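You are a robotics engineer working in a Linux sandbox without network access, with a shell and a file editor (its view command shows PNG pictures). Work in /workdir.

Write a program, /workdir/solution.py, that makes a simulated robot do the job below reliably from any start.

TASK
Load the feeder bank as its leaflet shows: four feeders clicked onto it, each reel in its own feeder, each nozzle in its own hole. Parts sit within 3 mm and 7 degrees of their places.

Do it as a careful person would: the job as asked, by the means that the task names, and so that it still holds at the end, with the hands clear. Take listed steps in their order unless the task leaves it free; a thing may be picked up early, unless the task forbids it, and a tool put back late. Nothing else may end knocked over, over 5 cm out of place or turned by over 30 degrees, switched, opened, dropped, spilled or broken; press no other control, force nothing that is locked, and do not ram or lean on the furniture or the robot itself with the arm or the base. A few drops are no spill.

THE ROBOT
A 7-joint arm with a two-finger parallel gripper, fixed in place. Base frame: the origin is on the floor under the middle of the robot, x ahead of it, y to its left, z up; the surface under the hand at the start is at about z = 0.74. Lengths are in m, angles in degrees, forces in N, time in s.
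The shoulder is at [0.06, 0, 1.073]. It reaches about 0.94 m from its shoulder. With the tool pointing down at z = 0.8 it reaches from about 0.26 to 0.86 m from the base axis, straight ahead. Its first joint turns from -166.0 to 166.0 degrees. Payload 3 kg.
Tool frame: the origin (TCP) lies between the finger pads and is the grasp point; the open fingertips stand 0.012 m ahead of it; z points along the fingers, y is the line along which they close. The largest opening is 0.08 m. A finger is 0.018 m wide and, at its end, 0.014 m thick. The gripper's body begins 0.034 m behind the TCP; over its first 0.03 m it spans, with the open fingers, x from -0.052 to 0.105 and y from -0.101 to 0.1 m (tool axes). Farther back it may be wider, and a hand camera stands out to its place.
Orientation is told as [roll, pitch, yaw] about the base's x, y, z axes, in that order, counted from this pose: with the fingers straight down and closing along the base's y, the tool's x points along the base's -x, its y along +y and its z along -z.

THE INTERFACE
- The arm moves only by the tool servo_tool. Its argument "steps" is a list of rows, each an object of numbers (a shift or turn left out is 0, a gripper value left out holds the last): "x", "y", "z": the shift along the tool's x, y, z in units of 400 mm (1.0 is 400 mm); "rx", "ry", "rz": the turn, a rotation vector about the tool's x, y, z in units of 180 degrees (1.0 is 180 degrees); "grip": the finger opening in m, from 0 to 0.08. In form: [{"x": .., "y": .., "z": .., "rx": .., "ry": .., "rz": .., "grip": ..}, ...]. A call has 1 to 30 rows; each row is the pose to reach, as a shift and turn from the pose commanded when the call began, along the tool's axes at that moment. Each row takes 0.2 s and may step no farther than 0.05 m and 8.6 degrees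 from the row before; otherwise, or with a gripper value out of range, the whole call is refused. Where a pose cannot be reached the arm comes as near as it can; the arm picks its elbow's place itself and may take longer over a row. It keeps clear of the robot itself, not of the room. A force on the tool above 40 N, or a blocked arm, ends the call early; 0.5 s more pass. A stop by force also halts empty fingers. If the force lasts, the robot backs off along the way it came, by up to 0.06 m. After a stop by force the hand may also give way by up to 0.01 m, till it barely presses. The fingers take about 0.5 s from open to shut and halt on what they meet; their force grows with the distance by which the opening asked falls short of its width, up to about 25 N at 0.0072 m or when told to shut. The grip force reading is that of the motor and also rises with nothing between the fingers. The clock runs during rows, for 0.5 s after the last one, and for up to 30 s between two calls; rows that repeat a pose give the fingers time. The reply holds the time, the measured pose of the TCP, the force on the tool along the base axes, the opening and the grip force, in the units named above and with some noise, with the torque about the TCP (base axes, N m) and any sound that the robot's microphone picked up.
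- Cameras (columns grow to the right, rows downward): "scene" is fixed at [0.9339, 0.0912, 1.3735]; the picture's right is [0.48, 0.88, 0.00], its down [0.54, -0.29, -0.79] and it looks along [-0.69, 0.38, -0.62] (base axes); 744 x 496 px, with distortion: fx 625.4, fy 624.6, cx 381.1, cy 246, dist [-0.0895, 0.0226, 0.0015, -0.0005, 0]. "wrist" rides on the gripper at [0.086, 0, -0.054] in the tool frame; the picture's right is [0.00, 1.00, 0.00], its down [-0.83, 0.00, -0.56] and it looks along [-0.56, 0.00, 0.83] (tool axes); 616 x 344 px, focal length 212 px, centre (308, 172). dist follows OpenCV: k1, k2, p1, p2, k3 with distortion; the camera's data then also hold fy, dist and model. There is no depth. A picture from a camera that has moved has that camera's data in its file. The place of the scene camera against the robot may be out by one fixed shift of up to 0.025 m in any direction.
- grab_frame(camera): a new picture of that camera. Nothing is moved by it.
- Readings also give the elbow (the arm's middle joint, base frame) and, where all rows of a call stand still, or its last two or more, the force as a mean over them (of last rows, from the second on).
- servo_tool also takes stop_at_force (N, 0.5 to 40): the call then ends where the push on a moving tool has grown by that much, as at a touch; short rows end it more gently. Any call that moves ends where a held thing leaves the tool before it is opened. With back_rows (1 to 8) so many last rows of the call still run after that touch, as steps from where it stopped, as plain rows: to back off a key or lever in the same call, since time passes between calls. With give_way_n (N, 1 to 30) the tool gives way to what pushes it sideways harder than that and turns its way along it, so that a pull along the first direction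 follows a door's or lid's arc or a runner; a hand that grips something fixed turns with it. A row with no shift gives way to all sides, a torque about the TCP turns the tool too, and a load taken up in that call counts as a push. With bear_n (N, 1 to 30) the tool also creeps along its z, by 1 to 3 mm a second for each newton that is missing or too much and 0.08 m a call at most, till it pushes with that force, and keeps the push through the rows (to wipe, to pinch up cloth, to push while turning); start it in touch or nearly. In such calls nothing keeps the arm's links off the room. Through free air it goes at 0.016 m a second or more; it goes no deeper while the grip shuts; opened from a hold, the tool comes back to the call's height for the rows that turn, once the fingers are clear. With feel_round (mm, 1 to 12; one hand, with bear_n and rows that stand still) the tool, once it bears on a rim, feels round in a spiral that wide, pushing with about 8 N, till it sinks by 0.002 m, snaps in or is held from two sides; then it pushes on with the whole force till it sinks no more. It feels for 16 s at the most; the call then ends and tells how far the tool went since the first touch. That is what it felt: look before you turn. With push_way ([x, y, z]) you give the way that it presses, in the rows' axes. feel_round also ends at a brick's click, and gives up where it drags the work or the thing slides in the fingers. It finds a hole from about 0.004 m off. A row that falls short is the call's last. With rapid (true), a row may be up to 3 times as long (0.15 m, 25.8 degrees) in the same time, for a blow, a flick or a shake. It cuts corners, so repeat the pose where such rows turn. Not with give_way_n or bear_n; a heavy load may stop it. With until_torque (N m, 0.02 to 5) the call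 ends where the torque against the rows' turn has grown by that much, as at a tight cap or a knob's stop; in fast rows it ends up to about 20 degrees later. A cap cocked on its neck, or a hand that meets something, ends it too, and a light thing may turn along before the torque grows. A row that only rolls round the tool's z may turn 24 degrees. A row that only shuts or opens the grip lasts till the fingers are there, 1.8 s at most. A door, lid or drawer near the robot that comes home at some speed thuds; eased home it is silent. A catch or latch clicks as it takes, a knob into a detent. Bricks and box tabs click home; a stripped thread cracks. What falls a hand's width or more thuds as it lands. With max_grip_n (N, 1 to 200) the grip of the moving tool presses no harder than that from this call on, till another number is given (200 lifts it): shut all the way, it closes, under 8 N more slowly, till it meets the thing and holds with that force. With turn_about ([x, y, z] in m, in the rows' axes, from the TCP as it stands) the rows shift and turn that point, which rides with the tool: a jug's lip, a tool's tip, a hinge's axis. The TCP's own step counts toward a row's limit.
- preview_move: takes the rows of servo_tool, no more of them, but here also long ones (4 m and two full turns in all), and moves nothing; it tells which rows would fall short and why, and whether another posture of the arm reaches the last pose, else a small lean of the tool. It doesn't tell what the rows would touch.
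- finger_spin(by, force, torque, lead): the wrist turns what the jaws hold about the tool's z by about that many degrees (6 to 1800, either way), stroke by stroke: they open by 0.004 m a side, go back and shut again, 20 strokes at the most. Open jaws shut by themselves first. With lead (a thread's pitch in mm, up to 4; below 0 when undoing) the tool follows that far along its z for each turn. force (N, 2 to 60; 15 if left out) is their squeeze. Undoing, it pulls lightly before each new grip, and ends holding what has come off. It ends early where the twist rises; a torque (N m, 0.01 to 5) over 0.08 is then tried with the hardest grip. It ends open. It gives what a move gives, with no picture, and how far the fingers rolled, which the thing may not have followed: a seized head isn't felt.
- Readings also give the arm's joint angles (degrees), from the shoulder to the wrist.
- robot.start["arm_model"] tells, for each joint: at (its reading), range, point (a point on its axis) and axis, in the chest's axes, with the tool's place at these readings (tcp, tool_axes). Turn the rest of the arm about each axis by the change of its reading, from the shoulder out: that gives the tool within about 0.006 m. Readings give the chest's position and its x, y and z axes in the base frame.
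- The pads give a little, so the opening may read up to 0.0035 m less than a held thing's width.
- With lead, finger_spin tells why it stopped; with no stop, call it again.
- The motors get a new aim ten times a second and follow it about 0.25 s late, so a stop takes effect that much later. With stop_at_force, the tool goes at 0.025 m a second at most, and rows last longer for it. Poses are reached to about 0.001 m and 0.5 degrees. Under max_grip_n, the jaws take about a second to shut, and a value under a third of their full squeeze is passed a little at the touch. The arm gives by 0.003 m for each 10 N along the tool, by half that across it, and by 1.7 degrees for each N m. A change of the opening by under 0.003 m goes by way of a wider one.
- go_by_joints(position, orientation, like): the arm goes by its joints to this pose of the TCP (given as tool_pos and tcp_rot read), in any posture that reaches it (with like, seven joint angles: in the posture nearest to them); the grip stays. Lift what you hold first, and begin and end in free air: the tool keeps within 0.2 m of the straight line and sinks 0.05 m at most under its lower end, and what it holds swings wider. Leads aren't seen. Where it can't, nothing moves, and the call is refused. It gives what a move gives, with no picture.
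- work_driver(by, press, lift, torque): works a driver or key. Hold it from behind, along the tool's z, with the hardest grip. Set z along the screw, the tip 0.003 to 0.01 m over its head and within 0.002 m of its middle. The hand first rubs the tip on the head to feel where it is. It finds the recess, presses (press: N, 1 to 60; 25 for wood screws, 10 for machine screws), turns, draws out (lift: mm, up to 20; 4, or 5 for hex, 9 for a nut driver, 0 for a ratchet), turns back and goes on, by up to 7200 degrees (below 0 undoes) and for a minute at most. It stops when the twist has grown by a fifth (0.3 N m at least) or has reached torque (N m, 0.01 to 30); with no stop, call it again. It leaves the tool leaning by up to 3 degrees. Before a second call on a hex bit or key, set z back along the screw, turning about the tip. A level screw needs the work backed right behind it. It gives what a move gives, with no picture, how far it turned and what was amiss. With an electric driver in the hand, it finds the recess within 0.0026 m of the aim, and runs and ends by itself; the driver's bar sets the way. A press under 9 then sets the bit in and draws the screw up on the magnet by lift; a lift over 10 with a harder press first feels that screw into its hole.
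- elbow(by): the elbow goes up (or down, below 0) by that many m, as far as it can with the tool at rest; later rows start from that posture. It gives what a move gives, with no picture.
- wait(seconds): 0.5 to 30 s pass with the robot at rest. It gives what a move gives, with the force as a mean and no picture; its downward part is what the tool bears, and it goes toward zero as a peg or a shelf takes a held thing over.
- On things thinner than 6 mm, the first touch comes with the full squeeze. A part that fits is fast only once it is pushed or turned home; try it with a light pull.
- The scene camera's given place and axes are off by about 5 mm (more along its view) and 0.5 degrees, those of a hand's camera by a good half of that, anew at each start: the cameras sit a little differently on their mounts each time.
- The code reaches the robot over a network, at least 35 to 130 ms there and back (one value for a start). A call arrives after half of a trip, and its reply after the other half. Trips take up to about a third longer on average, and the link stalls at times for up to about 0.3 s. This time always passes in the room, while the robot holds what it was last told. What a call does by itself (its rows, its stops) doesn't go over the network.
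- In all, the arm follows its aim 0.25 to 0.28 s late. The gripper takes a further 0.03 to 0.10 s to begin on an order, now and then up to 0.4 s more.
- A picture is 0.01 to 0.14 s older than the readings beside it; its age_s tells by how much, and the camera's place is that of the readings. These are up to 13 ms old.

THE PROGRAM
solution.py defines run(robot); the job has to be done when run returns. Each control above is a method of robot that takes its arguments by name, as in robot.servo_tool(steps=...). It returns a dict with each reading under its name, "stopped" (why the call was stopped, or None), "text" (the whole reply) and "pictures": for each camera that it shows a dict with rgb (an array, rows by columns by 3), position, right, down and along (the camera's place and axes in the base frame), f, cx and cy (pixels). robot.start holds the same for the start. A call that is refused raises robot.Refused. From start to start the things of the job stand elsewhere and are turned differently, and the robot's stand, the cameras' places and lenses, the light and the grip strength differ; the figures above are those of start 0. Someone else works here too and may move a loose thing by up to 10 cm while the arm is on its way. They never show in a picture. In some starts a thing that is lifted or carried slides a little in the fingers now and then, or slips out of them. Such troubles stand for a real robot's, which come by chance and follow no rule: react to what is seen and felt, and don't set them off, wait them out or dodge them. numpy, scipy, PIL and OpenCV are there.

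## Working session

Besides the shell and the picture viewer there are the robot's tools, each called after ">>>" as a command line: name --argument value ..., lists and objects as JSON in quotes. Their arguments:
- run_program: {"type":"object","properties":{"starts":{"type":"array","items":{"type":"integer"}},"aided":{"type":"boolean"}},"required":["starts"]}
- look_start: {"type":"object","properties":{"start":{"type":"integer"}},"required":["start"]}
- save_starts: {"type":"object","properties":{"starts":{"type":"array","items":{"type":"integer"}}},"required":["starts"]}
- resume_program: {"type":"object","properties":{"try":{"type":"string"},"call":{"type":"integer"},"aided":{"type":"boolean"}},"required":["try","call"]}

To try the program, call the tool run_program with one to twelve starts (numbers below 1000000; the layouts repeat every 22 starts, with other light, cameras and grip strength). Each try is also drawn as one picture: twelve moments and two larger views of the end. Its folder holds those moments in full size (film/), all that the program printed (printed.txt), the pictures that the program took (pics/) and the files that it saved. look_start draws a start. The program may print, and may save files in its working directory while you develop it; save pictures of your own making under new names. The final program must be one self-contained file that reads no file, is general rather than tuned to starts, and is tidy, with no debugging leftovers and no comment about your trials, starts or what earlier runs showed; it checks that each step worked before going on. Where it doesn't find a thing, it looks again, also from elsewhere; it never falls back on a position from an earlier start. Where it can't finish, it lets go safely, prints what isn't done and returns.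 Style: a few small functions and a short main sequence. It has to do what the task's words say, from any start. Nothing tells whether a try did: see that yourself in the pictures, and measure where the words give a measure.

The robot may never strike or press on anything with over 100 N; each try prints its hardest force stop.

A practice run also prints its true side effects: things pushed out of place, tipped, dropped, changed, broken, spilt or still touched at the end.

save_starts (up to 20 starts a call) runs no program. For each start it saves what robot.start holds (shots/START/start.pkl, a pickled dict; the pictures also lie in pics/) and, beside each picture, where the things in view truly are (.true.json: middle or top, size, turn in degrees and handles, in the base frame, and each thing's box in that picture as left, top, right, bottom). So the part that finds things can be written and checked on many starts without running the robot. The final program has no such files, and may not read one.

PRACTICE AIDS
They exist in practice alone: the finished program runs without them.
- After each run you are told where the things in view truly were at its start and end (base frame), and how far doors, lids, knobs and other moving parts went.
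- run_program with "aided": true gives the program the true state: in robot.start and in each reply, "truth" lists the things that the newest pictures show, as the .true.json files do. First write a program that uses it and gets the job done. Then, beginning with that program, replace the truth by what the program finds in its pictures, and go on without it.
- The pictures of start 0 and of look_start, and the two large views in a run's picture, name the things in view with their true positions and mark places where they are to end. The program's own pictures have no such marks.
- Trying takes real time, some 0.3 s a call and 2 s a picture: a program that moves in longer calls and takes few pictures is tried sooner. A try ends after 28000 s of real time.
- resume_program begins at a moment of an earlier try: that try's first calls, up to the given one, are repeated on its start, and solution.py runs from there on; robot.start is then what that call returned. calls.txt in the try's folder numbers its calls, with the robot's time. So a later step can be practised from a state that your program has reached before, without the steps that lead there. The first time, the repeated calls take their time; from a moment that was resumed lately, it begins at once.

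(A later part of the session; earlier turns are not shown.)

View /workdir/v/a.png

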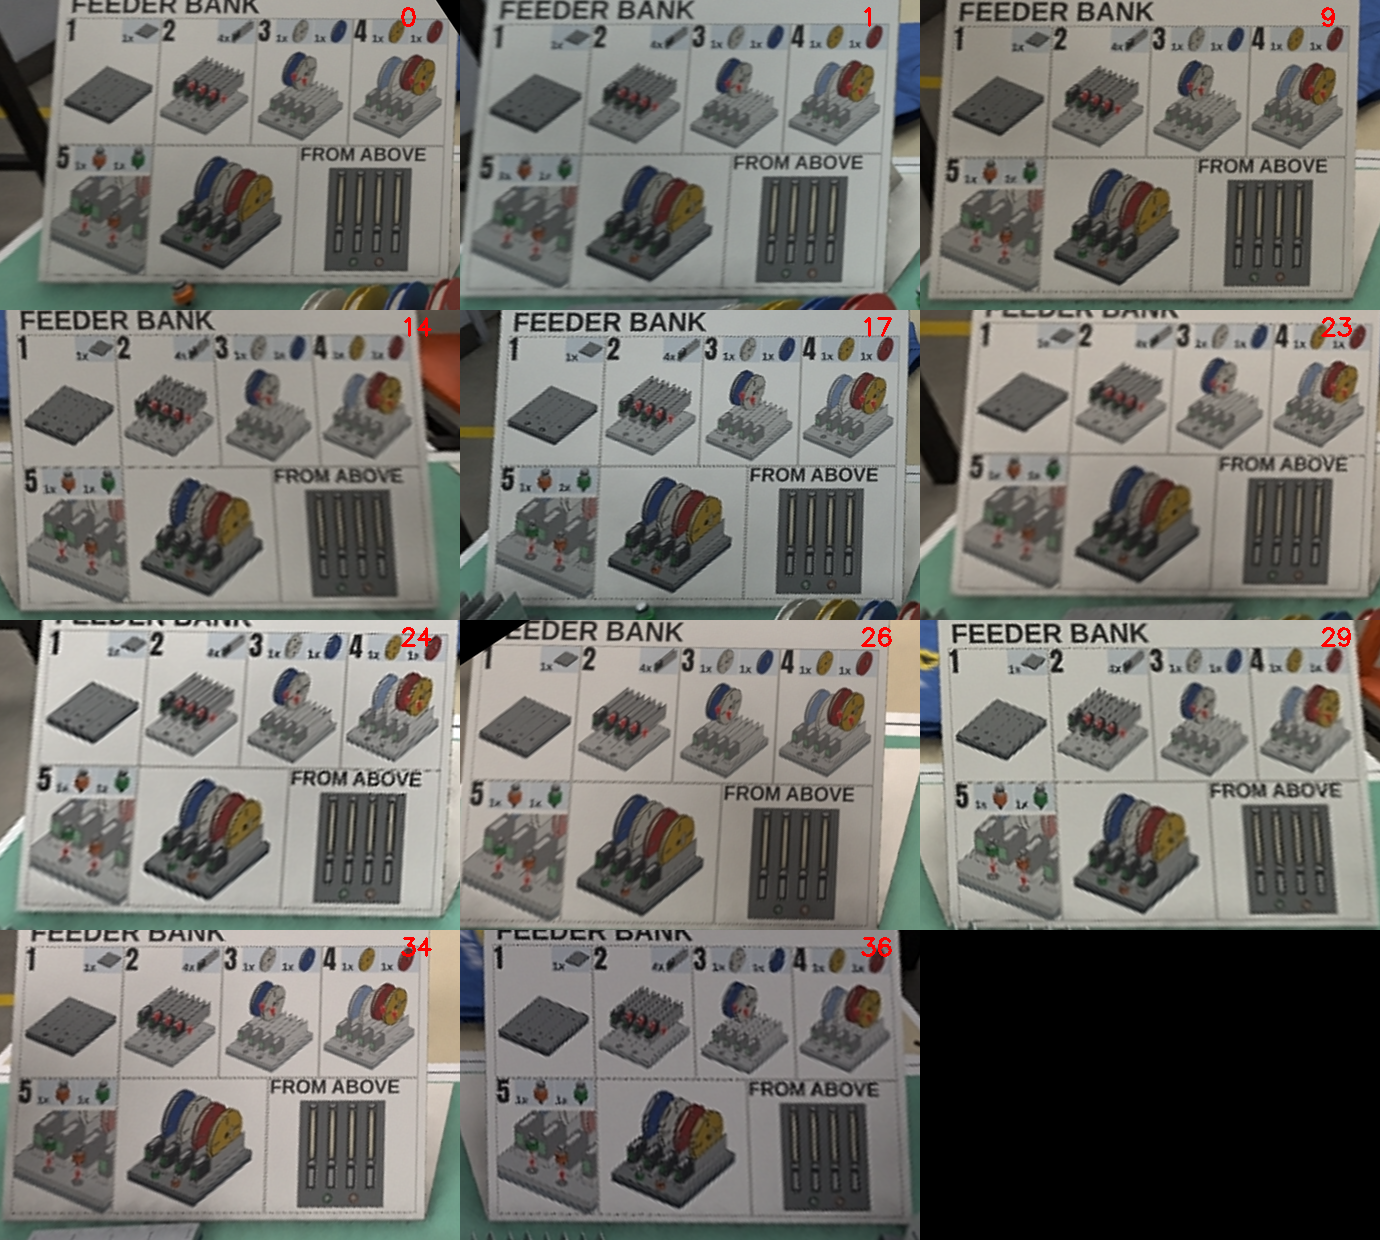

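View /workdir/runs/003_start1/pics/000_wrist.png

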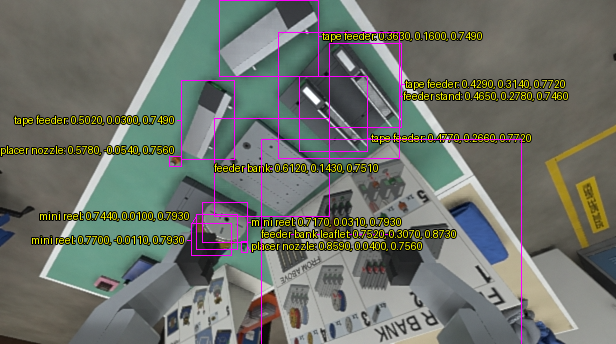

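```bash
cd /workdir; cat > devlib.py <<'E'
import numpy as np, time, pickle
from scipy.spatial.transform import Rotation as Rot
R0=np.diag([-1.,1,-1])
def rot(axis,deg):
    a=np.array(axis,float); return Rot.from_rotvec(a/np.linalg.norm(a)*np.radians(deg)).as_matrix()
def rz(d): return rot([0,0,1],d)
def pose(r): return np.array(r['tool_pos']),Rot.from_euler('xyz',r['tcp_rot'],degrees=True).as_matrix()@R0
class Arm:
    def __init__(s,robot): s.robot=robot; s.r=robot.start; s.n=0; s.log=[]
    def rows(s,p,R,grip=None,step=.04,turn=8,hold=1):
        p0,Ra=pose(s.r); d=Ra.T@(np.array(p)-p0); w=Rot.from_matrix(Ra.T@R).as_rotvec(degrees=True)
        n=int(max(1,np.ceil(np.linalg.norm(d)/step),np.ceil(np.linalg.norm(w)/turn)))
        rows=[]
        for k in list(range(1,n+1))+[n]*hold:
            a=d*k/n/.4; b=w*k/n/180
            row=dict(zip(('x','y','z','rx','ry','rz'),map(float,[*a,*b])))
            if grip is not None: row['grip']=grip
            rows.append(row)
        return rows
    def go(s,p,R,grip=None,step=.04,turn=8,hold=1,**kw):
        while True:
            rows=s.rows(p,R,grip,step,turn,hold)
            t=time.time(); s.r=s.robot.servo_tool(steps=rows[:30],**kw)
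            if len(rows)<=30 or s.r['stopped']: break
        q,Q=pose(s.r)
        print('go',np.round(p,4),'err',np.round((q-p)*1e3,1),np.round(Rot.from_matrix(Q@R.T).as_rotvec(degrees=True),2),'F',s.r['force'],'T',s.r['wrist_torque'],'w',s.r['gripper_width'],s.r['gripper_force'],s.r['stopped'],'t',s.r['t'],list(s.r.get('pictures',{})),round(time.time()-t,1), [l for l in s.r['text'].split('\n') if 'sound' in l.lower() or 'hear' in l.lower()])
        return s.r
    def joints(s,p,R,**kw):
        e=Rot.from_matrix(R@R0.T).as_euler('xyz',degrees=True)
        s.r=s.robot.go_by_joints(position=[float(x) for x in p],orientation=[float(x) for x in e],**kw)
        q,Q=pose(s.r); print('joints',np.round(p,4),np.round((q-p)*1e3,1),s.r['joint angles'],s.r['stopped'])
        return s.r
    def shot(s,name,cam='wrist'):
        r=s.robot.grab_frame(camera=cam)
        pickle.dump(r,open(f'{name}.pkl','wb')); return r
CAM=np.array([.086,0,-.054]); ALONG=np.array([-.562,0,.8271])
def view(target,dist,yaw,pitch=0):
    "tool pose such that the camera looks at target; pitch 0 = tool down"
    R=rz(yaw)@rot([0,1,0],pitch)@R0
    c=np.array(target)-R@ALONG*dist
    return c-R@CAM,R
E
cat > body.py <<'E'
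def run(robot):
    a=Arm(robot)
    print(robot.start['truth'])
    T=robot.start['truth']
    f=np.array([.502,.030,.749])
    r=a.go(*view(f,.2,0,34))
    print(r['text']); print(r.keys())
    r=a.shot('lie_top0'); print(r['text']); print(r.keys())
    a.go(*view(f,.16,-27,34)); a.shot('lie_top1')
    a.go(*view(f,.16,-27,0)); a.shot('lie_top2')
    a.go(*view(f,.16,63,0)); a.shot('lie_top3')
    a.go(*view(f,.16,153-180,-15)); a.shot('lie_top4')
    a.go(*view(f,.22,0,0))
    g=np.array([.477,.266,.78])
    a.go(*view(g,.22,0,0))
    a.go(*view(g,.15,-45,34)); a.shot('st0')
    a.go(*view(g,.16,-45,0)); a.shot('st1')
    a.go(*view(g,.16,45,0)); a.shot('st2')
    a.go(*view(g,.2,45,-20)); a.shot('st3')
    b=np.array([.612,.143,.762])
    a.go(*view(b,.2,45,20)); a.shot('b0')
    a.go(*view(b+[-.04,-.04,0],.14,45,0)); a.shot('b1')
    a.go(*view(b,.2,0,0)); a.shot('b2')
    n=np.array([.578,-.054,.756])
    a.go(*view(n,.2,0,0))
    a.go(*view(n,.13,0,0)); a.shot('n0')
    a.go(*view(n,.14,0,-25)); a.shot('n1')
    a.go(*view(n,.25,0,0))
    e=np.array([.757,0,.81])
    a.go(*view(e,.2,-39,0)); a.shot('r0')
    a.go(*view(e,.18,20,0)); a.shot('r1')
E
cat devlib.py body.py > solution.py
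```

```text
(no output)
```

>>> run_program --starts '[1]' --aided true

```text
start 1: the program ran to its end; ended at 43 s after 36 calls; force stops 0; side effects: none; picture: runs/004_start1/film.png
truly, at the start (base frame, m): feeder bank middle [0.612, 0.143, 0.751], turned -42.0 degrees; mini reel middle [0.77, -0.011, 0.793], turned -39.0 degrees; mini reel middle [0.717, 0.031, 0.793], turned -39.0 degrees; mini reel middle [0.797, -0.033, 0.793], turned -39.0 degrees; mini reel middle [0.744, 0.01, 0.793], turned -39.0 degrees; placer nozzle middle [0.859, 0.04, 0.756], turned -168.0 degrees; placer nozzle middle [0.578, -0.054, 0.756], turned 102.0 degrees; tape feeder middle [0.429, 0.314, 0.772], turned -45.0 degrees; tape feeder middle [0.363, 0.16, 0.749], turned -143.0 degrees; tape feeder middle [0.477, 0.266, 0.772], turned -45.0 degrees; tape feeder middle [0.502, 0.03, 0.749], turned -117.0 degrees; feeder stand middle [0.465, 0.278, 0.746], turned -45.0 degrees; feeder bank leaflet middle [0.752, 0.307, 0.873], turned -45.0 degrees
truly, at the end (base frame, m): feeder bank middle [0.612, 0.143, 0.751], turned -42.0 degrees; mini reel middle [0.77, -0.011, 0.793], turned -39.0 degrees; mini reel middle [0.717, 0.031, 0.793], turned -39.0 degrees; mini reel middle [0.797, -0.033, 0.793], turned -39.0 degrees; mini reel middle [0.744, 0.01, 0.793], turned -39.0 degrees; placer nozzle middle [0.859, 0.04, 0.756], turned -168.0 degrees; placer nozzle middle [0.578, -0.054, 0.756], turned 102.0 degrees; tape feeder middle [0.429, 0.314, 0.772], turned -45.0 degrees; tape feeder middle [0.363, 0.16, 0.749], turned -143.0 degrees; tape feeder middle [0.477, 0.266, 0.772], turned -45.0 degrees; tape feeder middle [0.502, 0.03, 0.749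], turned -117.0 degrees; reel stand middle [0.738, -0.025, 0.751], turned -39.0 degrees; feeder bank leaflet middle [0.752, 0.307, 0.873], turned -45.0 degrees; thumb nut middle [0.982, -0.268, 0.83], turned -45.0 degrees; finger guard middle [1.008, -0.293, 0.818], turned -45.0 degrees; drive fan middle [1.008, -0.293, 0.805], turned -45.0 degrees
1.1] [0.13 0.04 0.2 ] F [0.6, 0.5, 0.2] T [-0.03, 0.01, 0.04] w 0.0801 0.1 None t 5.8 [] 0.9 []
go [0.5002 0.0265 0.8273] err [ 0.6 -0.5 -0.1] [0.   0.22 0.1 ] F [-0.5, 1.2, -0.4] T [0.0, 0.01, -0.02] w 0.0801 0.0 None t 9.1 [] 2.1 []
go [0.4806 0.0409 0.8237] err [0.3 0.6 0.9] [ 0.3  -0.26 -0.1 ] F [0.0, 1.1, 0.5] T [-0.03, -0.01, 0.03] w 0.0801 0.0 None t 12.3 [] 1.5 []
go [0.4644 0.03   0.877 ] err [-0.4 -0.3  1. ] [-0.3  0.2  0.2] F [0.1, 0.4, 0.4] T [-0.02, 0.01, -0.01] w 0.0801 0.1 None t 13.9 [] 1.0 []
go [0.4394 0.266  0.908 ] err [ 2.7 -0.3 -2. ] [ 0.1 -0.  -0.2] F [0.5, -0.5, 0.1] T [-0.02, -0.03, 0.01] w 0.0801 0.1 None t 15.9 [] 1.0 []
go [0.5057 0.2373 0.8371] err [1.8 2.  0.1] [-0.06  0.06  0.16] F [0.8, 0.4, -0.2] T [0.01, 0.01, 0.02] w 0.0801 0.1 None t 18.1 [] 1.4 []
go [0.4742 0.2688 0.8583] err [-2.1 -2.9  1.1] [ 0.21  0.07 -0.2 ] F [0.7, 0.2, 0.4] T [-0.03, 0.03, -0.01] w 0.0801 0.1 None t 19.9 [] 1.2 []
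go [0.4742 0.2632 0.8583] err [-1.1  0.7 -2.1] [-0.07 -0.21 -0.1 ] F [0.1, 0.0, 0.0] T [-0.02, -0.04, -0.05] w 0.0801 0.0 None t 23.1 [] 2.2 []
go [0.4325 0.2215 0.8757] err [-2.2  1.3  1.1] [-0.27  0.01  0.13] F [0.9, 1.1, -1.1] T [0.0, 0.01, -0.02] w 0.0801 0.0 None t 24.7 [] 1.0 []
go [0.6214 0.1524 0.8757] err [2.9 0.5 3.4] [ 0.26  0.4  -0.17] F [-0.3, 0.5, -0.8] T [-0.02, 0.01, 0.03] w 0.0801 0.0 None t 26.9 [] 1.4 []
go [0.5772 0.1082 0.8238] err [-0.8 -1.8 -1.4] [-0.28 -0.42  0.1 ] F [-0.5, -0.1, 0.9] T [-0.01, 0.02, -0.01] w 0.0801 0.0 None t 28.3 [] 1.0 []
go [0.5856 0.143  0.8734] err [0.1 0.2 0.8] [ 0.1 -0.1 -0.3] F [-0.3, -0.6, -1.0] T [0.0, 0.01, 0.01] w 0.0801 0.0 None t 30.4 [] 1.5 []
go [ 0.5516 -0.054   0.8674] err [ 0.8  0.  -2.9] [0.1 0.2 0.4] F [-0.5, 0.9, 0.0] T [0.0, 0.01, -0.02] w 0.0801 0.0 None t 32.4 [] 1.3 []
go [ 0.5909 -0.054   0.8095] err [ 0.3 -0.9 -0. ] [ 0.1  0.2 -0.2] F [0.0, -0.8, 0.0] T [-0.01, -0.02, -0.03] w 0.0801 0.0 None t 33.6 [] 0.9 []
go [ 0.5585 -0.054   0.8151] err [0.1 0.  1.6] [-0.36 -0.3   0.03] F [-0.1, -0.3, 0.6] T [-0.03, 0.0, 0.03] w 0.0801 0.0 None t 35.5 [] 1.3 []
go [ 0.5235 -0.054   0.9088] err [ 2.7  1.  -2. ] [ 0.   0.1 -0.2] F [-0.1, -0.7, 0.7] T [0.0, 0.0, 0.03] w 0.0801 0.0 None t 38.3 [] 1.9 []
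go [0.7365 0.0166 0.9214] err [-0.5 -1.3  2.5] [0.28 0.03 0.1 ] F [0.2, 0.0, 0.0] T [-0.03, 0.0, -0.04] w 0.0801 0.1 None t 40.2 [] 1.4 []
go [ 0.7428 -0.0052  0.9049] err [-1.7  0.7 -2.9] [ 0.13 -0.06  0.1 ] F [-0.4, 0.0, -0.4] T [0.0, 0.02, -0.01] w 0.0801 0.1 None t 42.7 [] 1.6 []
```

```bash
cd /workdir; ls runs/004_start1 runs/004_start1/*/ | head -80; head -c 5000 runs/004_start1/printed.txt; head -5 runs/004_start1/calls.txt | cut -c1-300
```

```text
runs/004_start1:
b0.pkl
b1.pkl
b2.pkl
calls.txt
film
film.png
lie_top0.pkl
lie_top1.pkl
lie_top2.pkl
lie_top3.pkl
lie_top4.pkl
n0.pkl
n1.pkl
pics
printed.txt
r0.pkl
r1.pkl
solution.py
st0.pkl
st1.pkl
st2.pkl
st3.pkl

runs/004_start1/film/:
00_0s.png
01_6s.png
02_6s.png
03_12s.png
04_18s.png
05_23s.png
06_23s.png
07_28s.png
08_34s.png
09_40s.png
10_40s.png
11_43s.png

runs/004_start1/pics/:
000_scene.json
000_scene.png
000_wrist.json
000_wrist.png
002_wrist.json
002_wrist.png
004_wrist.json
004_wrist.png
007_wrist.json
007_wrist.png
009_wrist.json
009_wrist.png
012_wrist.json
012_wrist.png
017_wrist.json
017_wrist.png
019_wrist.json
019_wrist.png
022_wrist.json
022_wrist.png
024_wrist.json
024_wrist.png
026_wrist.json
026_wrist.png
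029_wrist.json
029_wrist.png
031_wrist.json
031_wrist.png
035_wrist.json
035_wrist.png
037_wrist.json
037_wrist.png
041_wrist.json
041_wrist.png
043_wrist.json
043_wrist.png
[{'name': 'feeder bank', 'centre': [0.612, 0.143, 0.751], 'size': [0.156, 0.19, 0.022], 'yaw': -42.0, 'tilt': 0, 'foot_top_z': [0.74, 0.762]}, {'name': 'mini reel', 'centre': [0.77, -0.011, 0.793], 'size': [0.011, 0.1, 0.1], 'yaw': -39.0, 'tilt': 1, 'foot_top_z': [0.742, 0.844]}, {'name': 'mini reel', 'centre': [0.717, 0.031, 0.793], 'size': [0.011, 0.1, 0.1], 'yaw': -39.0, 'tilt': 1, 'foot_top_z': [0.742, 0.844]}, {'name': 'mini reel', 'centre': [0.797, -0.033, 0.793], 'size': [0.011, 0.1, 0.1], 'yaw': -39.0, 'tilt': 1, 'foot_top_z': [0.742, 0.844]}, {'name': 'mini reel', 'centre': [0.744, 0.01, 0.793], 'size': [0.011, 0.1, 0.1], 'yaw': -39.0, 'tilt': 1, 'foot_top_z': [0.742, 0.844]}, {'name': 'placer nozzle', 'centre': [0.859, 0.04, 0.756], 'size': [0.016, 0.016, 0.032], 'yaw': -168.0, 'tilt': 0, 'foot_top_z': [0.74, 0.772]}, {'name': 'placer nozzle', 'centre': [0.578, -0.054, 0.756], 'size': [0.016, 0.016, 0.032], 'yaw': 102.0, 'tilt': 0, 'foot_top_z': [0.74, 0.772]}, {'name': 'tape feeder', 'centre': [0.429, 0.314, 0.772], 'size': [0.018, 0.152, 0.054], 'yaw': -45.0, 'tilt': 0, 'foot_top_z': [0.745, 0.799]}, {'name': 'tape feeder', 'centre': [0.363, 0.16, 0.749], 'size': [0.018, 0.152, 0.054], 'yaw': -143.0, 'tilt': 90, 'foot_top_z': [0.74, 0.758]}, {'name': 'tape feeder', 'centre': [0.477, 0.266, 0.772], 'size': [0.018, 0.152, 0.054], 'yaw': -45.0, 'tilt': 0, 'foot_top_z': [0.745, 0.799]}, {'name': 'tape feeder', 'centre': [0.502, 0.03, 0.749], 'size': [0.018, 0.152, 0.054], 'yaw': -117.0, 'tilt': 90, 'foot_top_z': [0.74, 0.758]}, {'name': 'feeder stand', 'centre': [0.465, 0.278, 0.746], 'size':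 [0.14, 0.17, 0.013], 'yaw': -45.0, 'tilt': 0, 'foot_top_z': [0.74, 0.753]}, {'name': 'feeder bank leaflet', 'centre': [0.752, 0.307, 0.873], 'size': [0.42, 0.193, 0.265], 'yaw': -45.0, 'tilt': 0, 'foot_top_z': [0.74, 1.005]}]
go [0.5424 0.03   0.8561] err [-1.5 -2.9 -1.6] [ 0.08 -0.2   0.04] F [-0.2, 0.6, -0.4] T [0.0, 0.02, 0.0] w 0.0801 0.0 None t 2.4 [] 1.3 []
t: 2.4
tool_pos: [0.5409, 0.0271, 0.8545]
tcp_rot: [0.1, 33.8, 0.1]
force: [-0.2, 0.6, -0.4]
wrist_torque: [0.0, 0.02, 0.0]
gripper_width: 0.0801
gripper_force: 0.0
joint angles: [14.7, 27.2, -12.7, 113.7, 7.0, 73.7, -2.5]
elbow: [0.273, 0.0343, 1.3183]
joints allow a turn about the tool's z of: [150.0, -250.0]
chest position: [0.0001, 0.0001, 1.073]
chest axes: [[1.0, -0.0001, 0.0], [0.0001, 1.0, 0.0], [0.0, 0.0, 1.0]]
dict_keys(['stopped', 'text', 't', 'tool_pos', 'tcp_rot', 'force', 'wrist_torque', 'gripper_width', 'gripper_force', 'joint angles', 'elbow', "joints allow a turn about the tool's z of", 'chest position', 'chest axes', 'truth', 'pictures'])
taken
dict_keys(['stopped', 'text', 'taken', 'truth', 'pictures'])
go [0.5381 0.0116 0.8161] err [-0.4  3.1  0.6] [-0.27  0.02 -0.13] F [-0.8, -0.2, -0.1] T [-0.03, 0.02, 0.01] w 0.0801 0.1 None t 4.0 [] 1.1 []
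go [0.4985 0.0318 0.8273] err [ 1.2 -0.3  1.1] [0.13 0.04 0.2 ] F [0.6, 0.5, 0.2] T [-0.03, 0.01, 0.04] w 0.0801 0.1 None t 5.8 [] 0.9 []
go [0.5002 0.0265 0.8273] err [ 0.6 -0.5 -0.1] [0.   0.22 0.1 ] F [-0.5, 1.2, -0.4] T [0.0, 0.01, -0.02] w 0.0801 0.0 None t 9.1 [] 2.1 []
go [0.4806 0.0409 0.8237] err [0.3 0.6 0.9] [ 0.3  -0.26 -0.1 ] F [0.0, 1.1, 0.5] T [-0.03, -0.01, 0.03] w 0.0801 0.0 None t 12.3 [] 1.5 []
go [0.4644 0.03   0.877 ] err [-0.4 -0.3  1. ] [-0.3  0.2  0.2] F [0.1, 0.4, 0.4] T [-0.02, 0.01, -0.01] w 0.0801 0.1 None t 13.9 [] 1.0 []
go [0.4394 0.266  0.908 ] err [ 2.7 -0.3 -2. ] [ 0.1 -0.  -0.2] F [0.5, -0.5, 0.1] T [-0.02, -0.03, 0.01] w 0.0801 0.1 None t 15.9 [] 1.0 []
go [0.5057 0.2373 0.8371] err [1.8 2.  0.1] [-0.06  0.06  0.16] F [0.8, 0.4, -0.2] T [0.01, 0.01, 0.02] w 0.0801 0.1 None t 18.1 [] 1.4 []
go [0.4742 0.2688 0.8583] err [-2.1 -2.9  1.1] [ 0.21  0.07 -0.2 ] F [0.7, 0.2, 0.4] T [-0.03, 0.03, -0.01] w 0.0801 0.1 None t 19.9 [] 1.2 []
go [0.4742 0.2632 0.8583] err [-1.1  0.7 -2.1] [-0.07 -0.21 -0.1 ] F [0.1, 0.0, 0.0] T [-0.02, -0.04, -0.05] w 0.0801 0.0 None t 23.1 [] 2.2 []
go [0.4325 0.2215 0.8757] err [-2.2  1.3  1.1] [-0.27  0.01  0.13] F [0.9, 1.1, -1.1] T [0.0, 0.01, -0.02] w 0.0801 0.0 None t 24.7 [] 1.0 []
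go [0.6214 0.1524 0.8757] err [2.9 0.5 3.4] [ 0.26  0.4  -0.17] F [-0.3, 0.5, -0.8] T [-0.02, 0.01, 0.03] w 0.0801 0.0 None t 26.9 [] 1.4 []
go [0.5772 0.1082 0.8238] err [-0.8 -1.8 -1.4] [-0.28 -0.42  0.1 ] F [-0.5, -0.1, 0.9] T [-0.01, 0.02, -0.01] w 0.0801 0.0 None t 28.3 [] 1.0 []
go [0.5856 0.143  0.8734] err [0.1 0.2 0.8] [ 0.1 -0.1 -0.3] F [-0.3, -0.6, -1.0] T [0.0, 0.01, 0.01] w 0.0801 0.0 None t 30.4 [] 1.5 []
go [ 0.5516 -0.054   0.8674] err [ 0.8  0.  -2.9] [0.1 0.2 0.4] F [-0.5, 0.9, 0.0] T [0.0, 0.01, -0.02] w 0.0801 0.0 None t 32.4 [] 1.3 []
go [ 0.5909 -0.054   0.8095] err [ 0.3 -0.9 -0. ] [ 0.1  0.2 -0.2] F [0.0, -0.8, 0.0] T [-0.01, -0.02, -0.03] w 0.0801 0.0 None t 33.6 [] 0.9 []
go [ 0.5585 -0.054   0.8151] err [0.1 0.  1.6] [-0.36 -0.3   0.03] F [-0.1, -0.3, 0.6] T [-0.03, 0.0, 0.03] w 0.0801 0.0 None t 35.5 [] 1.3 []
go [ 0.5235 -01 2.4 s servo_tool
2 2.4 s grab_frame
3 4.0 s servo_tool
4 4.0 s grab_frame
5 5.8 s servo_tool
```

```bash
cd /workdir; cat > show.py <<'E'
import sys,pickle,cv2,numpy as np
def load(run,n,cam='wrist'):
    return pickle.load(open(f'runs/{run}/{n}.pkl','rb'))['pictures'][cam]
if __name__=='__main__':
    run=sys.argv[1]; out=sys.argv[2]; ims=[]
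    for n in sys.argv[3:]:
        im=load(run,n)['rgb'][:,100:516,::-1]
        im=(255*(im/255.)**.7).astype('u1')
        ims.append(cv2.resize(im,None,fx=2,fy=2,interpolation=cv2.INTER_CUBIC))
    if len(ims)%2: ims.append(ims[0]*0)
    cv2.imwrite(out,np.vstack([np.hstack(ims[k:k+2]) for k in range(0,len(ims),2)]))
E
python3 show.py 004_start1 v/a.png lie_top1 lie_top2 lie_top3 lie_top4; python3 show.py 004_start1 v/b.png st0 st1 st2 st3;  python3 show.py 004_start1 v/c.png b0 b1 n0 n1; python3 show.py 004_start1 v/d.png r0 r1
```

```text
(no output)
```

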